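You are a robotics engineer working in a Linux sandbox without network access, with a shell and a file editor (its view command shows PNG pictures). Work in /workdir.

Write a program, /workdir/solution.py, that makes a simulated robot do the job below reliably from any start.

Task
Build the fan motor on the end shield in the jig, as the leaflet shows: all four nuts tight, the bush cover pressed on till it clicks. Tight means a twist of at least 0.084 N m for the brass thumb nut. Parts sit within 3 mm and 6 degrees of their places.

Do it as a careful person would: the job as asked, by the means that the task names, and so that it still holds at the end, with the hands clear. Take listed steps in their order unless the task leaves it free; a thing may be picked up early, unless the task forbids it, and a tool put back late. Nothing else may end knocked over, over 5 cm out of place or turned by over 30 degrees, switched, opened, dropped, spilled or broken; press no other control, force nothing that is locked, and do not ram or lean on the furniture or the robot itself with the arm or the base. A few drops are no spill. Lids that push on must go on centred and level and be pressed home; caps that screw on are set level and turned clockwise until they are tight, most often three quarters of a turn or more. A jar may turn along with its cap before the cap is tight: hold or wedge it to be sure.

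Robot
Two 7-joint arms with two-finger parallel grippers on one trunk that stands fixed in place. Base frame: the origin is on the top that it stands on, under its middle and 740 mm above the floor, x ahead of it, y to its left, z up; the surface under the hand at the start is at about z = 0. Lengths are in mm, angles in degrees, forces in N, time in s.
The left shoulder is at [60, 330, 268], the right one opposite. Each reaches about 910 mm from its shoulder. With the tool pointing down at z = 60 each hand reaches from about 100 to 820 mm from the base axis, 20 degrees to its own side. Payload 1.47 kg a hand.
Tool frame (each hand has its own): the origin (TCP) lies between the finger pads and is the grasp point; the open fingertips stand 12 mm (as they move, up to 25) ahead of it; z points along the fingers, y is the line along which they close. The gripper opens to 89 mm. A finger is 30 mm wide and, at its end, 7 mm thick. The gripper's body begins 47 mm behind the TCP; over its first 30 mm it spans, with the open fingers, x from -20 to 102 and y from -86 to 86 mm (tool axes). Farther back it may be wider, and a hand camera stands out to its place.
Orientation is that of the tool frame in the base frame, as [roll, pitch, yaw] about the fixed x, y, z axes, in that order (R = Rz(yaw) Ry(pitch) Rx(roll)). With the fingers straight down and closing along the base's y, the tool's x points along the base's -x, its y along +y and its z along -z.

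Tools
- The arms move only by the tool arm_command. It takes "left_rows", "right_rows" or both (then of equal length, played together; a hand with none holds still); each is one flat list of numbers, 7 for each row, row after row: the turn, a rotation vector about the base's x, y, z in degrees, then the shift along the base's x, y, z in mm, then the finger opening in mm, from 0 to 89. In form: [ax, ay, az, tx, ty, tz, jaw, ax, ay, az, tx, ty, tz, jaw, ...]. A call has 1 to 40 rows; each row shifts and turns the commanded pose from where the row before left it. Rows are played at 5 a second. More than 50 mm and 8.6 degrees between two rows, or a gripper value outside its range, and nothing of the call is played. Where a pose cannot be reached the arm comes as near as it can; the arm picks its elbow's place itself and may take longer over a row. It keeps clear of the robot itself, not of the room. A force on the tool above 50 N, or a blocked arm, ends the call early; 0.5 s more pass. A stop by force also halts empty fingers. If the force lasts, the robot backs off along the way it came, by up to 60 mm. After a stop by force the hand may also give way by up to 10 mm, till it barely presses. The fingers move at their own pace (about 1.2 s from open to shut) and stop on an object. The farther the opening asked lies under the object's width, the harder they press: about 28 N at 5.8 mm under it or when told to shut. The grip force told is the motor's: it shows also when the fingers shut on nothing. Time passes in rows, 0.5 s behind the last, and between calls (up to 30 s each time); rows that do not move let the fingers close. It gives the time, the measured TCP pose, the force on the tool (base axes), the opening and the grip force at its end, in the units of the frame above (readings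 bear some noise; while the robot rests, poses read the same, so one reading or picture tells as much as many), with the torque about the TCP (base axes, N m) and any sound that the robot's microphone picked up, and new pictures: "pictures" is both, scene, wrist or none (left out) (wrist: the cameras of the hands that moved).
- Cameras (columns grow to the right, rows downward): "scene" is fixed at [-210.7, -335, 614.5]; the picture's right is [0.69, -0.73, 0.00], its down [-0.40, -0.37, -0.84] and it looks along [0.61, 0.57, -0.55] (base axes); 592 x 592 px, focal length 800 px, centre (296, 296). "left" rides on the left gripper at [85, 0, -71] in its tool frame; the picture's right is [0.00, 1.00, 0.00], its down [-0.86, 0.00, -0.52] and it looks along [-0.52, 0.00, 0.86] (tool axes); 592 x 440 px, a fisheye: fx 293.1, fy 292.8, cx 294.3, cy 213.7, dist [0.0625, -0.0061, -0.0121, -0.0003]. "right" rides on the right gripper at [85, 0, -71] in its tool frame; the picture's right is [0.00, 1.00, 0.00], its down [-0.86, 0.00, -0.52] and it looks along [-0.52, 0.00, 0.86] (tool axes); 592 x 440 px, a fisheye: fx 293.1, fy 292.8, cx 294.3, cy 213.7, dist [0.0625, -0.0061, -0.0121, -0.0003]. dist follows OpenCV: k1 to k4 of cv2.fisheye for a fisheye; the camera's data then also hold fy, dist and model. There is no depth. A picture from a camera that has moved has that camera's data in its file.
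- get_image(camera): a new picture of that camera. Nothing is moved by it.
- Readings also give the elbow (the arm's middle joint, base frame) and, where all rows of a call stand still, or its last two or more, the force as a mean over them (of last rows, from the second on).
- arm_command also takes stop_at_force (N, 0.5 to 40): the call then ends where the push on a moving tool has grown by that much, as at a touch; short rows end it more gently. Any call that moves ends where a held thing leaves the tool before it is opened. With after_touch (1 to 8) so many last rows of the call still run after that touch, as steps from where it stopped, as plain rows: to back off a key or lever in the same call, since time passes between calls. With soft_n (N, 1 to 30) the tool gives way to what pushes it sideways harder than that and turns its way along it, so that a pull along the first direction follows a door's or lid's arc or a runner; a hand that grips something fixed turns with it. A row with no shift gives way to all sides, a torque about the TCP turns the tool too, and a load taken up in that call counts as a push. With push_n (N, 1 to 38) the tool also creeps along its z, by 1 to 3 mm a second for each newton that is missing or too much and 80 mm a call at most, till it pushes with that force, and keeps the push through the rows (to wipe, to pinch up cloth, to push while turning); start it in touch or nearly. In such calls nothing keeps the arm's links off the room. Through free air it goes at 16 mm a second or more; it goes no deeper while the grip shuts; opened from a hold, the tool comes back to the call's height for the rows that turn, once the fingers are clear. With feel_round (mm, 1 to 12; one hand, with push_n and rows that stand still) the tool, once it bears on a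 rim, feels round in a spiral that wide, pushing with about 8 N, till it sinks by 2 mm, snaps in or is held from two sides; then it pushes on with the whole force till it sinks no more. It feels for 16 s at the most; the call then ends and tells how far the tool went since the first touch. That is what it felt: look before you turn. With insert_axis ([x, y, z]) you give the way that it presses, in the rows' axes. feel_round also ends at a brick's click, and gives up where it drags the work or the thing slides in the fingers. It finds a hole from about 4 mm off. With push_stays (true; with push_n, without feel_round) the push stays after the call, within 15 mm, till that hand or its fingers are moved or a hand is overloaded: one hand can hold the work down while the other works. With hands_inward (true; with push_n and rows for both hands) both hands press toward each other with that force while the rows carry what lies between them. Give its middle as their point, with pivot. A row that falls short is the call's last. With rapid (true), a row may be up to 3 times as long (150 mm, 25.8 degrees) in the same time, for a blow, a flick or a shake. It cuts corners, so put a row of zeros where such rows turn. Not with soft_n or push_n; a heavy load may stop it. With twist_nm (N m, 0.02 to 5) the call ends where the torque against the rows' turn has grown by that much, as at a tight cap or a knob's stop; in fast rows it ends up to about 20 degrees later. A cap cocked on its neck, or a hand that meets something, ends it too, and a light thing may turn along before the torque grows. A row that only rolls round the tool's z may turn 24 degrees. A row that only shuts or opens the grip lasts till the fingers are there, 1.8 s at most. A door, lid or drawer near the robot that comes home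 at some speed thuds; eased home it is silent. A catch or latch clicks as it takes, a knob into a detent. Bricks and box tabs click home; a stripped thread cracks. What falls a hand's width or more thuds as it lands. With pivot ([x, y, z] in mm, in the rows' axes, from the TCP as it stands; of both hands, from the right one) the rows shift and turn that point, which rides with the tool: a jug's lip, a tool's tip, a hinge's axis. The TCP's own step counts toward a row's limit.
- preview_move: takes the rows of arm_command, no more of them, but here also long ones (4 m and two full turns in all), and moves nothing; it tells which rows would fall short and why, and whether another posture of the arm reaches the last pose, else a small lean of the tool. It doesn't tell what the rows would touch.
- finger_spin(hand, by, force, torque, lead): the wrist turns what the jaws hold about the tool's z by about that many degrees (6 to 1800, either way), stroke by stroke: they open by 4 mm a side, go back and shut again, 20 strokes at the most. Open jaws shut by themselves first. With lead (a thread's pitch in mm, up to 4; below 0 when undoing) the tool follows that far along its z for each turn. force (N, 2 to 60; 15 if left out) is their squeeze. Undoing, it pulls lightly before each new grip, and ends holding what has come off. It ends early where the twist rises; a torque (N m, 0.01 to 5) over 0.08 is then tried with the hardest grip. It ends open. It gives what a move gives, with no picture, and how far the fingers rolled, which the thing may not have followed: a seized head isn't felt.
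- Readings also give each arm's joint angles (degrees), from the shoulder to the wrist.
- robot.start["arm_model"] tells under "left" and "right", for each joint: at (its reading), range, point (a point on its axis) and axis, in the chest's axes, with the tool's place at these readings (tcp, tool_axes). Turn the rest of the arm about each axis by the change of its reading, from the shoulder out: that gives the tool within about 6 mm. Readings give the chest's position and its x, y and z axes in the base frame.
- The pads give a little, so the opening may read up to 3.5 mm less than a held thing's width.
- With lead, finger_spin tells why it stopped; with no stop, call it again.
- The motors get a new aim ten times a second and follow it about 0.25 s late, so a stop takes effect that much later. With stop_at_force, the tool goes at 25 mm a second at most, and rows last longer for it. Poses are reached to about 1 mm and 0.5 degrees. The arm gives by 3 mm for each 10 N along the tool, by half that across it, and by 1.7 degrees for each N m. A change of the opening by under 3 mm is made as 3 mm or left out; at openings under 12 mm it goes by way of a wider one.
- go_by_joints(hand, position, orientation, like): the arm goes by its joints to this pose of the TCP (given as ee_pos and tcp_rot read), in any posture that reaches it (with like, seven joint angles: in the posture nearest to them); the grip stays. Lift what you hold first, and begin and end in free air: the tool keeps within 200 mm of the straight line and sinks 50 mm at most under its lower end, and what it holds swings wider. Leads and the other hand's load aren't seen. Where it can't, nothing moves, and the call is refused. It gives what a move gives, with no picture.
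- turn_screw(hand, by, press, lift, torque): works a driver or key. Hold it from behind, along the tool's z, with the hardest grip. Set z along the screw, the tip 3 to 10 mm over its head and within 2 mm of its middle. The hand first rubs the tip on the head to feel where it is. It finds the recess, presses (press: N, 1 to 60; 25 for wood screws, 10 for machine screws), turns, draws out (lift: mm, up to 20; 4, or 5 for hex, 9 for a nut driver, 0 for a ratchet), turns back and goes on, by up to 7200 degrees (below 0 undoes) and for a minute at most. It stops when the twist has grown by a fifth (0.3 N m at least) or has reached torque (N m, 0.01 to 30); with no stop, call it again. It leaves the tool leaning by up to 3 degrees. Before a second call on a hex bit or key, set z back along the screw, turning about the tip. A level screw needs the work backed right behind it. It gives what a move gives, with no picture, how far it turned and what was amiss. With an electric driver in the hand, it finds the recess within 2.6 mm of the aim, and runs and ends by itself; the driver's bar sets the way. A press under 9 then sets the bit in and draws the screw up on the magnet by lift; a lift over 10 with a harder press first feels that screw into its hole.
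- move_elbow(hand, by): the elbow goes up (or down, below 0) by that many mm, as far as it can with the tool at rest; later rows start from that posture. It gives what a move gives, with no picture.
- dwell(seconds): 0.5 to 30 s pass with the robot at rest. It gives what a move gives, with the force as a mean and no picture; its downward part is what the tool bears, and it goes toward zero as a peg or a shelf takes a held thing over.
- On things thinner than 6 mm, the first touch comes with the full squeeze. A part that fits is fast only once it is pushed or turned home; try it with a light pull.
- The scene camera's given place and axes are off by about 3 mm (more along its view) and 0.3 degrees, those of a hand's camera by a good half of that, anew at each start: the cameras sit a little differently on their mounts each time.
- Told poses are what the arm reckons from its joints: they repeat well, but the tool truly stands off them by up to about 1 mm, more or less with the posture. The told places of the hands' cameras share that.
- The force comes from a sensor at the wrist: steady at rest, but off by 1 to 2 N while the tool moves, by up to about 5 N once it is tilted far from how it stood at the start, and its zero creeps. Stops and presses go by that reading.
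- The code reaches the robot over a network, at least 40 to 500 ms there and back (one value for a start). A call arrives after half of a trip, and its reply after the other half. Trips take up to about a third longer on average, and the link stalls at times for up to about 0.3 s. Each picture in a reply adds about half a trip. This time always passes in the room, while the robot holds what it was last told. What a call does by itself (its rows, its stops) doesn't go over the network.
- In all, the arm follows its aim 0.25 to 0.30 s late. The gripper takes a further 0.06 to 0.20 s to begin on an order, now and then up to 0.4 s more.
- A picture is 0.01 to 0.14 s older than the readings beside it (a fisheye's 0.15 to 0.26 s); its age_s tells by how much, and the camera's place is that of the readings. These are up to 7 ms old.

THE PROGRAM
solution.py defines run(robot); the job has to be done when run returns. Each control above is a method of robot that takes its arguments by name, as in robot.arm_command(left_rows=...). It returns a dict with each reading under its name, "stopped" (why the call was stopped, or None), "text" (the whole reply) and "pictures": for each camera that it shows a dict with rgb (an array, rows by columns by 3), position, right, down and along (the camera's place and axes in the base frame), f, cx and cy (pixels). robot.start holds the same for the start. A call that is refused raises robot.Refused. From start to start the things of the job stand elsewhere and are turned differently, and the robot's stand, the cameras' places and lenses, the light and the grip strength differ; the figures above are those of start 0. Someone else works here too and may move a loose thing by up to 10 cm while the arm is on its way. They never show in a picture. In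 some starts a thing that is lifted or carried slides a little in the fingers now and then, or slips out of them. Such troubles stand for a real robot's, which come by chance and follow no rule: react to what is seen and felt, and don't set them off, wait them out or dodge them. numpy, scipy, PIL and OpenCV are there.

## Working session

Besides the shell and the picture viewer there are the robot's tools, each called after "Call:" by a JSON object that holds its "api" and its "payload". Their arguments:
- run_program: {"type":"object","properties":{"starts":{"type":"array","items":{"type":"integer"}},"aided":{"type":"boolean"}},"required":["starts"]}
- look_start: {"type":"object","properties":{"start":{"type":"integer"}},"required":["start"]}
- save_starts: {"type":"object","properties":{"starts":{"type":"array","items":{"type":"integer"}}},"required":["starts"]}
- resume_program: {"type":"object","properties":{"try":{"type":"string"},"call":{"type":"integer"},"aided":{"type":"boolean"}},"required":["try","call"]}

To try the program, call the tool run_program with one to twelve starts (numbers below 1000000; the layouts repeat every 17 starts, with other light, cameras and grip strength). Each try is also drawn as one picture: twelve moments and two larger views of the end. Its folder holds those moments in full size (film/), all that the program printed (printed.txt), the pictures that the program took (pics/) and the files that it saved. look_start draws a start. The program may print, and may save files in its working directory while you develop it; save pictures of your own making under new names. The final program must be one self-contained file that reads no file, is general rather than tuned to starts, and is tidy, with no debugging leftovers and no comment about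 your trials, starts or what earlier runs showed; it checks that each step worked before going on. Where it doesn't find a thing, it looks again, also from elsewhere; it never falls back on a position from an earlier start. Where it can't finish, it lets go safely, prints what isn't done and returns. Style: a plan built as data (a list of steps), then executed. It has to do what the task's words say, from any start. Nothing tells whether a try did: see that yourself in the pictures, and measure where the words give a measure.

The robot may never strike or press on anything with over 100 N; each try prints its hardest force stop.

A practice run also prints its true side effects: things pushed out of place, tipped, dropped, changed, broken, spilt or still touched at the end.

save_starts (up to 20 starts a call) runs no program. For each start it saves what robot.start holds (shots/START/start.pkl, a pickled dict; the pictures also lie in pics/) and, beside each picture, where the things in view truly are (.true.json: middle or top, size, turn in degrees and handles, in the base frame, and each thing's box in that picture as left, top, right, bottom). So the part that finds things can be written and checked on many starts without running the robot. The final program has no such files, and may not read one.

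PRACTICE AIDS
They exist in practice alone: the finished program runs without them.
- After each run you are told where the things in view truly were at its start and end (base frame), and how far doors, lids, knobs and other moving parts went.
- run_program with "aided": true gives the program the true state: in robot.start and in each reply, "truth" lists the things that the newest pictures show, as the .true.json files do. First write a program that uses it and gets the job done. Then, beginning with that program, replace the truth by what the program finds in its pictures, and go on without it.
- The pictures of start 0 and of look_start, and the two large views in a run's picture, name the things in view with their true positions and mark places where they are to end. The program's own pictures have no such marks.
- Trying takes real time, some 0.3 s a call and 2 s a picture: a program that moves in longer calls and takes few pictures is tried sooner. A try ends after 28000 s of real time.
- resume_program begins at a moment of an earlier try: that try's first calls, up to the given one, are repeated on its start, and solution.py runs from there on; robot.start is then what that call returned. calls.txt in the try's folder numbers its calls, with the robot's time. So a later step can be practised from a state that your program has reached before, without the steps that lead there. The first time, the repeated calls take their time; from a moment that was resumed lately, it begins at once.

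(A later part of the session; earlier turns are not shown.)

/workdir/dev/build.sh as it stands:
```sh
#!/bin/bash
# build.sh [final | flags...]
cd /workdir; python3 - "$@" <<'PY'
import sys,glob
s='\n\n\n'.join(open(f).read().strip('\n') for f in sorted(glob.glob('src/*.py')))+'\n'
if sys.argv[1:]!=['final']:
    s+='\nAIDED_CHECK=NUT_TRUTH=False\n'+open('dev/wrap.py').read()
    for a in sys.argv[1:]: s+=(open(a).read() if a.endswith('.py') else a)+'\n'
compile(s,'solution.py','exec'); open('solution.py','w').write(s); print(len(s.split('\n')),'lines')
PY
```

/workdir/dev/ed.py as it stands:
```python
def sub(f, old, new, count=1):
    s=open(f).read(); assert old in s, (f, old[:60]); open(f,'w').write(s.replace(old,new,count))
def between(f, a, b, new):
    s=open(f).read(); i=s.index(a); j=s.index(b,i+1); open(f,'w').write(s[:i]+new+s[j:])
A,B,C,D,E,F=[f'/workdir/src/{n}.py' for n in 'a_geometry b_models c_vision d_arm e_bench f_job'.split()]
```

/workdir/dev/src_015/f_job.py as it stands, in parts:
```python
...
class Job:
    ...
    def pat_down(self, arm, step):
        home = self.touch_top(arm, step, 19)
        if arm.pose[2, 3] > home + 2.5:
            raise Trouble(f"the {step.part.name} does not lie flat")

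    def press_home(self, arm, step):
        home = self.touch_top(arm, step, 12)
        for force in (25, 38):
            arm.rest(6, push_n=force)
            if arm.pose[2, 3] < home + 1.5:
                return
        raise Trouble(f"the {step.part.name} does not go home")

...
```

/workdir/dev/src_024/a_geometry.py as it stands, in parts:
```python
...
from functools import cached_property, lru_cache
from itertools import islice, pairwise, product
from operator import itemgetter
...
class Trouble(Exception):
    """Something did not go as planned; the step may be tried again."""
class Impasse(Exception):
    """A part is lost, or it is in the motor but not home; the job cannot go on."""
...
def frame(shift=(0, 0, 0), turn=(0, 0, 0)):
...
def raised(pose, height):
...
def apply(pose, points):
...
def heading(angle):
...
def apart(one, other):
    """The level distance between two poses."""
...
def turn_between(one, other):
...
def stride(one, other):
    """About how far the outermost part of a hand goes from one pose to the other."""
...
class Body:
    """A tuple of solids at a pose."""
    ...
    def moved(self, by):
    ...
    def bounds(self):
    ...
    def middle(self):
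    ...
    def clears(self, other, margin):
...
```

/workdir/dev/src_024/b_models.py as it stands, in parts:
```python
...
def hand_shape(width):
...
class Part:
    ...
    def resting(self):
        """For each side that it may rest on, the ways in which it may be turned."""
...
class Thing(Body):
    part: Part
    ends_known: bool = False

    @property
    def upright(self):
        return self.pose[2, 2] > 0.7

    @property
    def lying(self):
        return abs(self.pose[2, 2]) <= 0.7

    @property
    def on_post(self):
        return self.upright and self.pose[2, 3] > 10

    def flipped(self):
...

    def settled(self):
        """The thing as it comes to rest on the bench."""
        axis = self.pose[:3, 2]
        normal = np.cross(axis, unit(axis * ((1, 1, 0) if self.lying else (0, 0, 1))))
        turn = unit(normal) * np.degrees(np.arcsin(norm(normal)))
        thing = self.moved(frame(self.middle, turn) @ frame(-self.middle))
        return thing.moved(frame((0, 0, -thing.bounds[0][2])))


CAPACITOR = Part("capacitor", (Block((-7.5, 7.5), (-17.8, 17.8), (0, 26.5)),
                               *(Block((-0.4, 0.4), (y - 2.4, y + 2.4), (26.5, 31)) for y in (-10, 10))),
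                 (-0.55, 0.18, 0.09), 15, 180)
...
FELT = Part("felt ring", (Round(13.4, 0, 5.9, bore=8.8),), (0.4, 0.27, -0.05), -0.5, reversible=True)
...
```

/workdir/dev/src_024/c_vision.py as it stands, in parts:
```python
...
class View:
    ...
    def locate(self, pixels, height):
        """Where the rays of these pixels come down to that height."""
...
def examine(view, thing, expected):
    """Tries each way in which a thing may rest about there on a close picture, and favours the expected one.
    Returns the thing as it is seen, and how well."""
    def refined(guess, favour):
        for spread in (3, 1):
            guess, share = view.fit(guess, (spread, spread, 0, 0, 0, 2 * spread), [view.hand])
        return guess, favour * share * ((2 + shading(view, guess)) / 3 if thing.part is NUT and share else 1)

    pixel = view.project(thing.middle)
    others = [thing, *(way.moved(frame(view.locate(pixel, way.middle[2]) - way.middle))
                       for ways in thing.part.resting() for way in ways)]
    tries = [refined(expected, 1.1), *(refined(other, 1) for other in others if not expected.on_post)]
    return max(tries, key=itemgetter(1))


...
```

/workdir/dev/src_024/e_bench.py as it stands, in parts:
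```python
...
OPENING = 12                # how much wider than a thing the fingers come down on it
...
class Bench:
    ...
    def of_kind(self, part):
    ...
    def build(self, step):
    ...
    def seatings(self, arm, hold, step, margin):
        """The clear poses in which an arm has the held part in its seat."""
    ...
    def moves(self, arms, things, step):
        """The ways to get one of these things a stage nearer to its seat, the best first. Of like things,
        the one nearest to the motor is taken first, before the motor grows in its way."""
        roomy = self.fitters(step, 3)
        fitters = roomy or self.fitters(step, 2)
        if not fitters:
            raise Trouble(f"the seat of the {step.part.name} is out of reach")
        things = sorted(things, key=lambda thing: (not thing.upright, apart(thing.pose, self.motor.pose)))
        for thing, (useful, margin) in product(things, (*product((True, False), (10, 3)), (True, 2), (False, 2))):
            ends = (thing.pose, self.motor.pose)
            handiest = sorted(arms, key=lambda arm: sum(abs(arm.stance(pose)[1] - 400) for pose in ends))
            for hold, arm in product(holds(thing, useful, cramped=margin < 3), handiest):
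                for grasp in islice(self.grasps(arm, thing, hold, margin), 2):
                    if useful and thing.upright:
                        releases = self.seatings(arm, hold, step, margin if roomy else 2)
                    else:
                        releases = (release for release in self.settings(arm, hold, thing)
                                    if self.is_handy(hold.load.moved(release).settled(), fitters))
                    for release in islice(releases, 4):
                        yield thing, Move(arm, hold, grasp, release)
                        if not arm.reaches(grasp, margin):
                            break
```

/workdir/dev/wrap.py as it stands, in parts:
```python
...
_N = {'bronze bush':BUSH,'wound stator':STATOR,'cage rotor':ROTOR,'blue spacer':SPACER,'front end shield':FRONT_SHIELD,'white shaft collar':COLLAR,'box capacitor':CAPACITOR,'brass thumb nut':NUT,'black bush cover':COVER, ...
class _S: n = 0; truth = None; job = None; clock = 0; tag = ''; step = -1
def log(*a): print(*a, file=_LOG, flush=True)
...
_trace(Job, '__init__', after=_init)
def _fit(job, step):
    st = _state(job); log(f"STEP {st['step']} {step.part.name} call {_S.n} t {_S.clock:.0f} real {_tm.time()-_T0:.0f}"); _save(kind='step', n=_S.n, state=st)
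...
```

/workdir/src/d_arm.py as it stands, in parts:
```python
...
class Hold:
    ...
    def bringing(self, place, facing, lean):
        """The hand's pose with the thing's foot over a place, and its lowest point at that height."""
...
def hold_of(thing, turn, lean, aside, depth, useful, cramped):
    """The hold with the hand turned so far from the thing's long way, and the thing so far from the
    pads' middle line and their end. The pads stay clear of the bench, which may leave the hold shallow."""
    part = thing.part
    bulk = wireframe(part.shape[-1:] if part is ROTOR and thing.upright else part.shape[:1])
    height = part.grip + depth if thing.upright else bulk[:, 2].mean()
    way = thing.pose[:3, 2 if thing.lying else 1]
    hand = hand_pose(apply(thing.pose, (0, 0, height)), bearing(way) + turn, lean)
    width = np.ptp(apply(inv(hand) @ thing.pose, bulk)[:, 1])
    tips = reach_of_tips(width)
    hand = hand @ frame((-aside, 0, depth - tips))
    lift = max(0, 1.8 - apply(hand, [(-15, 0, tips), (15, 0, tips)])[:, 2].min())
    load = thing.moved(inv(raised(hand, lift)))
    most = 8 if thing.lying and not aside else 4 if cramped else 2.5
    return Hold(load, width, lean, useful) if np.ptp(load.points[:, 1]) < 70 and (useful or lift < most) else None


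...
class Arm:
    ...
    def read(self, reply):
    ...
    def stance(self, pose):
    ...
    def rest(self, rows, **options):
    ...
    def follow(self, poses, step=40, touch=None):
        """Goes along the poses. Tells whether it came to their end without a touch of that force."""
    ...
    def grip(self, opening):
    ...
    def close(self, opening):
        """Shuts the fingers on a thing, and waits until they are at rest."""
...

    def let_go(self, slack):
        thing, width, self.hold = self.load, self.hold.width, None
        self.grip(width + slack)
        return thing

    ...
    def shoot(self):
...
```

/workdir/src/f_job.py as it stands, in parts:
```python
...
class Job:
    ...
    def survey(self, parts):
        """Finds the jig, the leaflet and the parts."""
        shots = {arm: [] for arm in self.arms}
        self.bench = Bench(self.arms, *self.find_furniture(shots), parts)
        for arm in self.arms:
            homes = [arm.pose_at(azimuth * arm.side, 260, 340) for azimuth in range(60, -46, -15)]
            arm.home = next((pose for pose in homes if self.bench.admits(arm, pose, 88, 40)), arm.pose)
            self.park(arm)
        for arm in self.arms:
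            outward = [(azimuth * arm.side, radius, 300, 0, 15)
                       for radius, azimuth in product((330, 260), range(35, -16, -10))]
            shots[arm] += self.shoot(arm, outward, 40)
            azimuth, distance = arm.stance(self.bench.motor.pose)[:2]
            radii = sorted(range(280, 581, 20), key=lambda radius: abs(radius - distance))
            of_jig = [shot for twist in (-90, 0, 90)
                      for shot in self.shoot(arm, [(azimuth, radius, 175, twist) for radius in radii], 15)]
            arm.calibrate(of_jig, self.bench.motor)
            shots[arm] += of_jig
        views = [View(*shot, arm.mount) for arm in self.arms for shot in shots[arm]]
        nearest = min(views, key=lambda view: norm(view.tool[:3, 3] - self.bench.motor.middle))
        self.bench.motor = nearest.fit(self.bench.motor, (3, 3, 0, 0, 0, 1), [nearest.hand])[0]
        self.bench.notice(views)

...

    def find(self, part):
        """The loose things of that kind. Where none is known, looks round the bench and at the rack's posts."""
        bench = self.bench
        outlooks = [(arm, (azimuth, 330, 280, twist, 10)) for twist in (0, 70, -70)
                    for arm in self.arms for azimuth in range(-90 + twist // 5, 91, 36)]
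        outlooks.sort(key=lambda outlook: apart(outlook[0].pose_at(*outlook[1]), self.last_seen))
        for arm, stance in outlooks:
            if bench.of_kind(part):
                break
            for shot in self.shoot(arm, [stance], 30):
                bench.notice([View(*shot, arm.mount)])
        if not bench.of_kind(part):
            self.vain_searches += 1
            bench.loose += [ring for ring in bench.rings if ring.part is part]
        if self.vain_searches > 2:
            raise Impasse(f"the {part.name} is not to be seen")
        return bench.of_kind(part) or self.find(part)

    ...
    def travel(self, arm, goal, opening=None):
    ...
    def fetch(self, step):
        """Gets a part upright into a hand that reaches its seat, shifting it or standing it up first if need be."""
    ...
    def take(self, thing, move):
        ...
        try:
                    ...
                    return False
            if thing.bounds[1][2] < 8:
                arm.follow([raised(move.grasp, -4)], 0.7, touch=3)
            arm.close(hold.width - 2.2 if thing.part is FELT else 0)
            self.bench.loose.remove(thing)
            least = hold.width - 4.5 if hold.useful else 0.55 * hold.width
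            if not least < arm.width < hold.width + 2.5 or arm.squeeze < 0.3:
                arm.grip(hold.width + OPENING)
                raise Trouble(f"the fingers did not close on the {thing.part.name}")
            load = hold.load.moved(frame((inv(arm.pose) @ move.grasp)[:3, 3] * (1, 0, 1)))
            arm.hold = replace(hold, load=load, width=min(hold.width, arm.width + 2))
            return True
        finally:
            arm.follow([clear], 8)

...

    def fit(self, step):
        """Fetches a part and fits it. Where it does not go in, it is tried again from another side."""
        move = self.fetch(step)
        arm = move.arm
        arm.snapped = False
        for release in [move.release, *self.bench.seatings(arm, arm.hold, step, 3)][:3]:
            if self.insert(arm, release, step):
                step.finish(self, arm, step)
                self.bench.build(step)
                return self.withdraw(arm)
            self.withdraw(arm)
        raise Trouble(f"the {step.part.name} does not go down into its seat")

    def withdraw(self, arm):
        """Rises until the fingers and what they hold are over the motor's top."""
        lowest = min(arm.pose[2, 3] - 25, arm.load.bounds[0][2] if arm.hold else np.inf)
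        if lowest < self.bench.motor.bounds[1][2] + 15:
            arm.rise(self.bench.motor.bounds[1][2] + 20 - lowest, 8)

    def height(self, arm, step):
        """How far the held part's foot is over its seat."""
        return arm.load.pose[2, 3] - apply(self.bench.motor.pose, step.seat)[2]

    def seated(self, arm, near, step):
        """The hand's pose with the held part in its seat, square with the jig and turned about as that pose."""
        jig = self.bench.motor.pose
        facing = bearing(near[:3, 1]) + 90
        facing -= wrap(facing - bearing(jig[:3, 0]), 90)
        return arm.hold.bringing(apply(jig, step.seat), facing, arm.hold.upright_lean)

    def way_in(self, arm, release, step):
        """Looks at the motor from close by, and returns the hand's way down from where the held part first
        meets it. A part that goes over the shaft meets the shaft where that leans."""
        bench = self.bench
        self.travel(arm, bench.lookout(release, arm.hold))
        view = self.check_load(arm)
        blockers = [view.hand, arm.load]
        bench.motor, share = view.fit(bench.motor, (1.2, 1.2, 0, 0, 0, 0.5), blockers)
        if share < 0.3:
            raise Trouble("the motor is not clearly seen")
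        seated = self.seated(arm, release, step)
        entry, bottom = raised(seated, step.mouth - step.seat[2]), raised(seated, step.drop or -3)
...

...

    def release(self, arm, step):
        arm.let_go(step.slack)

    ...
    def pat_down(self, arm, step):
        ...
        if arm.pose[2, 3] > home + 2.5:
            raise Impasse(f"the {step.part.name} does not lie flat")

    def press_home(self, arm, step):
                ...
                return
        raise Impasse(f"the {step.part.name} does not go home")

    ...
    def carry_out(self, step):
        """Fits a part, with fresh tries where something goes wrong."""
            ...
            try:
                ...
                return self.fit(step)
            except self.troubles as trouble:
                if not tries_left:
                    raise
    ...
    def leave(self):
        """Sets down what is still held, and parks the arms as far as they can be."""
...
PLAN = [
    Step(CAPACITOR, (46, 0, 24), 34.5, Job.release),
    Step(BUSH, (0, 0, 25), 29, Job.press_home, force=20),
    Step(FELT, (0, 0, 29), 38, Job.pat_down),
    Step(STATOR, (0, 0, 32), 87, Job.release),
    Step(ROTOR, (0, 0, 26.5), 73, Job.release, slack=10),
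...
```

```bash
cd /workdir; export OMP_NUM_THREADS=1; python3 - <<'EOF'
exec(open('/workdir/dev/ed.py').read())
# floor
sub(B,'''    ends_known: bool = False
''','''    ends_known: bool = False
    floor: float = 0        # the height of the surface under it
''')
sub(B,'''        return self.upright and self.pose[2, 3] > 10
''','''        return self.upright and self.pose[2, 3] > self.floor + 10
''')
sub(B,'''    def settled(self):
        """The thing as it comes to rest on the bench."""''','''    def settled(self, floor=0):
        """The thing as it comes to rest on the bench, or on a surface that much higher."""''')
sub(B,'''        return thing.moved(frame((0, 0, -thing.bounds[0][2])))
''','''        return replace(thing.moved(frame((0, 0, floor - thing.bounds[0][2]))), floor=floor)
''')
sub(C,'''    others = [thing, *(way.moved(frame(view.locate(pixel, way.middle[2]) - way.middle))
                       for ways in thing.part.resting() for way in ways)]
''','''    ways = [way.settled(thing.floor) for side in thing.part.resting() for way in side]
    others = [thing, *(way.moved(frame(view.locate(pixel, way.middle[2]) - way.middle)) for way in ways)]
''')
sub(D,'''    lift = max(0, 1.8 - apply(hand, [(-15, 0, tips), (15, 0, tips)])[:, 2].min())
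''','''    lowest = thing.floor + 2.2 if thing.floor else 1.8
    lift = max(0, lowest - apply(hand, [(-15, 0, tips), (15, 0, tips)])[:, 2].min())
''')
sub(D,'''    def let_go(self, slack):''','''    def close_on(self, hold, opening=0):
        """Takes that hold, if the fingers come to rest on a thing of its width. If not, they open again."""
        before = self.jaw
        self.close(hold.width - 2.2 if hold.load.part is FELT else opening)
        least = hold.width - 4.5 if hold.useful else 0.55 * hold.width
        if least < self.width < hold.width + 2.5 and self.squeeze > 0.3:
            self.hold = replace(hold, width=min(hold.width, self.width + 2))
        else:
            self.grip(before)
        return self.hold is not None

    def let_go(self, slack):''')
sub(F,'''            if thing.bounds[1][2] < 8:
                arm.follow([raised(move.grasp, -4)], 0.7, touch=3)
            arm.close(hold.width - 2.2 if thing.part is FELT else 0)
            self.bench.loose.remove(thing)
            least = hold.width - 4.5 if hold.useful else 0.55 * hold.width
            if not least < arm.width < hold.width + 2.5 or arm.squeeze < 0.3:
                arm.grip(hold.width + OPENING)
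                raise Trouble(f"the fingers did not close on the {thing.part.name}")
            load = hold.load.moved(frame((inv(arm.pose) @ move.grasp)[:3, 3] * (1, 0, 1)))
            arm.hold = replace(hold, load=load, width=min(hold.width, arm.width + 2))
            return True
''','''            if thing.bounds[1][2] < thing.floor + 8:
                arm.follow([raised(move.grasp, -4)], 0.7, touch=3)
            self.bench.loose.remove(thing)
            if not arm.close_on(hold):
                raise Trouble(f"the fingers did not close on the {thing.part.name}")
            off = (inv(arm.pose) @ move.grasp)[:3, 3] * (1, 0, 1)
            arm.hold = replace(arm.hold, load=hold.load.moved(frame(off)))
            return True
''')
old=between(F,'    def fit(self, step):','    def withdraw(self, arm):') if False else None
s=open(F).read()
a=s.index('    def fit(self, step):'); b=s.index('    def withdraw(self, arm):')
s=s[:a]+'''    def fit(self, step):
        """Fetches a part and fits it. Where it does not go in, it is tried again from another side;
        where it gets loose over the motor, it is taken anew at its seat."""
        move = self.fetch(step)
        arm, hold = move.arm, move.arm.hold
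        arm.snapped = False
        others = [pose for pose in self.bench.seatings(arm, hold, step, 3) if turn_between(pose, move.release) > 45]
        lower = self.insert
        for release in islice(cycle([move.release, *others[:1]]), 4):
            if not arm.hold and not self.retake(arm, hold, release, step):
                raise Trouble(f"the {step.part.name} has dropped over the motor")
            try:
                if lower(arm, release, step):
                    step.finish(self, arm, step)
                    self.bench.build(step)
                    return self.withdraw(arm)
            except Trouble as trouble:
                if arm.hold or apart(arm.pose, release) > 50:
                    raise
                print(f"Taking it anew: {trouble}.")
                arm.grip(max(arm.jaw, hold.width + step.slack))
                lower = self.work_in
            self.withdraw(arm)
        if not arm.hold:
            self.retake(arm, hold, move.release, step)
        raise Trouble(f"the {step.part.name} does not go down into its seat")

    def retake(self, arm, hold, release, step):
        """Closes the fingers over a part's seat, which centres it if it is there. Tells whether it is."""
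        grasp = raised(self.seated(hold, release, step), max(step.rest, step.drop))
        openings = [hold.width + slack for slack in (18, 12)
                    if Body(hand_shape(round(hold.width + slack)), raised(grasp, 2)).clears(self.bench.motor, 1)]
        over = raised(grasp, max(self.bench.motor.bounds[1][2], step.mouth + step.part.height) + 45 - grasp[2, 3])
        self.travel(arm, over, max([hold.width + step.slack, *openings]))
        arm.follow([grasp], 3, touch=4)
        return arm.close_on(hold, max(hold.width - 6, 0))

'''+s[b:]
s=s.replace('def seated(self, arm, near, step):','def seated(self, hold, near, step):').replace('''"""The hand's pose with the held part in its seat, square with the jig and turned about as that pose."""''','''"""The hand's pose with a part in its seat, square with the jig and turned about as that pose."""''')
s=s.replace('return arm.hold.bringing(apply(jig, step.seat), facing, arm.hold.upright_lean)','return hold.bringing(apply(jig, step.seat), facing, hold.upright_lean)')
s=s.replace('self.seated(arm, ','self.seated(arm.hold, ')
s=s.replace('''    def release(self, arm, step):''','''    def work_in(self, arm, release, step):
        """Pushes in a part that is about its seat already."""
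        arm.rest(3, push_n=step.force, feel_round=2.5)
        return True

    def release(self, arm, step):''')
s=s.replace('raise Impasse(f"the {step.part.name} does not lie flat")','raise Trouble(f"the {step.part.name} does not lie flat")').replace('raise Impasse(f"the {step.part.name} does not go home")','raise Trouble(f"the {step.part.name} does not go home")')
open(F,'w').write(s)
sub(A,'from itertools import islice','from itertools import cycle, islice')
EOF
sed -n '/def fit(self, step)/,/def height/p' src/f_job.py
```

```text
    def fit(self, step):
        """Fetches a part and fits it. Where it does not go in, it is tried again from another side;
        where it gets loose over the motor, it is taken anew at its seat."""
        move = self.fetch(step)
        arm, hold = move.arm, move.arm.hold
        arm.snapped = False
        others = [pose for pose in self.bench.seatings(arm, hold, step, 3) if turn_between(pose, move.release) > 45]
        lower = self.insert
        for release in islice(cycle([move.release, *others[:1]]), 4):
            if not arm.hold and not self.retake(arm, hold, release, step):
                raise Trouble(f"the {step.part.name} has dropped over the motor")
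            try:
                if lower(arm, release, step):
                    step.finish(self, arm, step)
                    self.bench.build(step)
                    return self.withdraw(arm)
            except Trouble as trouble:
                if arm.hold or apart(arm.pose, release) > 50:
                    raise
                print(f"Taking it anew: {trouble}.")
                arm.grip(max(arm.jaw, hold.width + step.slack))
                lower = self.work_in
            self.withdraw(arm)
        if not arm.hold:
            self.retake(arm, hold, move.release, step)
        raise Trouble(f"the {step.part.name} does not go down into its seat")

    def retake(self, arm, hold, release, step):
        """Closes the fingers over a part's seat, which centres it if it is there. Tells whether it is."""
        grasp = raised(self.seated(hold, release, step), max(step.rest, step.drop))
        openings = [hold.width + slack for slack in (18, 12)
                    if Body(hand_shape(round(hold.width + slack)), raised(grasp, 2)).clears(self.bench.motor, 1)]
        over = raised(grasp, max(self.bench.motor.bounds[1][2], step.mouth + step.part.height) + 45 - grasp[2, 3])
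        self.travel(arm, over, max([hold.width + step.slack, *openings]))
        arm.follow([grasp], 3, touch=4)
        return arm.close_on(hold, max(hold.width - 6, 0))

    def withdraw(self, arm):
        """Rises until the fingers and what they hold are over the motor's top."""
        lowest = min(arm.pose[2, 3] - 25, arm.load.bounds[0][2] if arm.hold else np.inf)
        if lowest < self.bench.motor.bounds[1][2] + 15:
            arm.rise(self.bench.motor.bounds[1][2] + 20 - lowest, 8)

    def height(self, arm, step):
```

```bash
cd /workdir; export OMP_NUM_THREADS=1; python3 - <<'EOF'
exec(open('/workdir/dev/ed.py').read())
sub(A,'from itertools import cycle, islice','from itertools import islice')
sub(F,'''        for release in islice(cycle([move.release, *others[:1]]), 4):
''','''        for release in (move.release, move.release, *others[:1], move.release):
''')
sub(F,'''            except Trouble as trouble:
                if arm.hold or apart''','''            except self.troubles as trouble:
                if arm.hold or apart''')
sub(F,'''            azimuth, distance = arm.stance(self.bench.motor.pose)[:2]
            radii = sorted(range(280, 581, 20), key=lambda radius: abs(radius - distance))
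            of_jig = [shot for twist in (-90, 0, 90)
                      for shot in self.shoot(arm, [(azimuth, radius, 175, twist) for radius in radii], 15)]
''','''            of_jig = [shot for twist in (-90, 0, 90) for shot in self.shoot_jig(arm, twist)]
''')
sub(F,'''    def find(self, part):''','''    def shoot_jig(self, arm, twist):
        azimuth, distance = arm.stance(self.bench.motor.pose)[:2]
        radii = sorted(range(280, 581, 20), key=lambda radius: abs(radius - distance))
        return self.shoot(arm, [(azimuth, radius, 175, twist) for radius in radii], 15)

    def find(self, part):''')
sub(E,'''key=lambda thing: (not thing.upright, apart(thing.pose, self.motor.pose)))''','''key=lambda thing: (not thing.floor, not thing.upright, apart(thing.pose, self.motor.pose)))''')
EOF
cat > dev/probe5.py <<'EOF'
_S.dropped = set(); _S.lost = None
_way_in = Job.way_in
def _drop(job, arm, release, step):
    way = _way_in(job, arm, release, step); k = len(PLAN) - len(job.bench.unfitted)
    if k in _S.dropped or k < _S.first: return way
    _S.dropped.add(k); mode = _S.rng.choice(list('AABBCCDE')); entry = way[0]
    over = raised(entry, arm.pose[2, 3] - entry[2, 3]); here = arm.aim
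    goal = {'A': here, 'B': frame((over - here)[:3, 3] * _S.rng.uniform(.4, .9)) @ here, 'C': over, 'D': raised(entry, 4),
            'E': frame(heading(_S.rng.uniform(0, 360)) * 45) @ over}[mode]
    if mode == 'D': arm.follow([over])
    if stride(goal, arm.pose) > 2: arm.follow([goal], 10)
    log(' DROP', k, step.part.name, mode, apply(inv(job.bench.motor.pose), arm.load.middle)); _S.lost = (arm, step, mode)
    jaw, hold = arm.jaw, arm.hold; arm.hold = None; arm.grip(hold.width + 4); arm.rest(2); arm.hold = hold
    arm.grip(jaw); arm.rest(3); log('NOT LOST?'); return way
Job.way_in = _drop
_retake = Job.retake
def _rt(job, arm, *a):
    r = _retake(job, arm, *a); log(' RETAKE', r, arm.width)
    if r: _S.lost = None
    return r
Job.retake = _rt
_find = Job.find
def _fd(job, part):
    b = job.bench
    if _S.lost:
        arm, step, mode = _S.lost; _S.lost = None; _S.tag = 'jig'; seen = {}
        for twist in (0, -90, 90):
            for shot in job.shoot_jig(arm, twist):
                for x in _S.truth:
                    if _N.get(x['name']) is part: seen[tuple(np.round(np.array(x['centre']) / 5))] = x
        fitted = [apply(b.motor.pose, s.seat) + (0, 0, part.height / 2) for s in PLAN[:len(PLAN) - len(b.unfitted)] if s.part is part]
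        for x in seen.values():
            if any(norm(x['centre'] - p) < 6 for p in fitted + [t.middle for t in b.of_kind(part)]): continue
            p = apply(inv(b.motor.pose), x['centre']); log(' LANDED', part.name, mode, p, 'tilt', x['tilt'], 'yaw', x['yaw'], 'z', x['foot_top_z'], 'JIG' if x['foot_top_z'][0] > 10 else 'bench')
            if x['foot_top_z'][0] > 10:
                lying = 45 < x['tilt'] < 135
                pose = frame(x['centre'], (0, 0, x['yaw'] + (90 if part is CAPACITOR and not lying else 0))) @ frame(turn=(0, -90 * lying, 0)) @ frame((0, 0, -part.height / 2))
                t = Thing(part.shape, pose, part); f = min((20, 28, 64.2, 72.7, 84.3), key=lambda f: abs(f - t.bounds[0][2]))
                b.loose.append(t.settled(f))
    return _find(job, part)
Job.find = _fd
def _run(robot):
    p = robot.start['right_ee_pos']; _S.rng = np.random.default_rng(int(abs(robot.start['pictures']['scene']['rgb'].astype(int).sum())))
    _S.first = int(_S.rng.choice([0, 0, 1, 1, 2, 3, 5, 5, 6, 7, 8])); log('FIRST', _S.first)
    job = Job(robot); job.survey([s.part for s in PLAN])
    try:
        for step in PLAN: job.carry_out(step)
    except (Impasse, *job.troubles) as e: print('Stopped', e); log('STOPPED', e)
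    job.leave()
EOF
sed -i 's/def _fit(job, step):/def _fit(job, step):/' dev/wrap.py; awk 'length>120{print FILENAME": "$0}' src/*.py; cd dev; python3 dry.py 3 | cut -c1-200; cd ..; dev/build.sh dev/probe5.py
```

```text
src/e_bench.py:         things = sorted(things, key=lambda thing: (not thing.floor, not thing.upright, apart(thing.pose, self.motor.pose)))
L3 homes 59 -45 | bush l SHIFT [-41, 145, 33, 4, -10]>[-58, 273, 33, 0, -10] | front l SHIFT [15, 187, 34, -40, -10]>[62, 283, 34, 0, -10] | nut l SHIFT [-75, 150, 30, 22, -20]>[-76, 284, 30, 47, -20]
1751 lines
```

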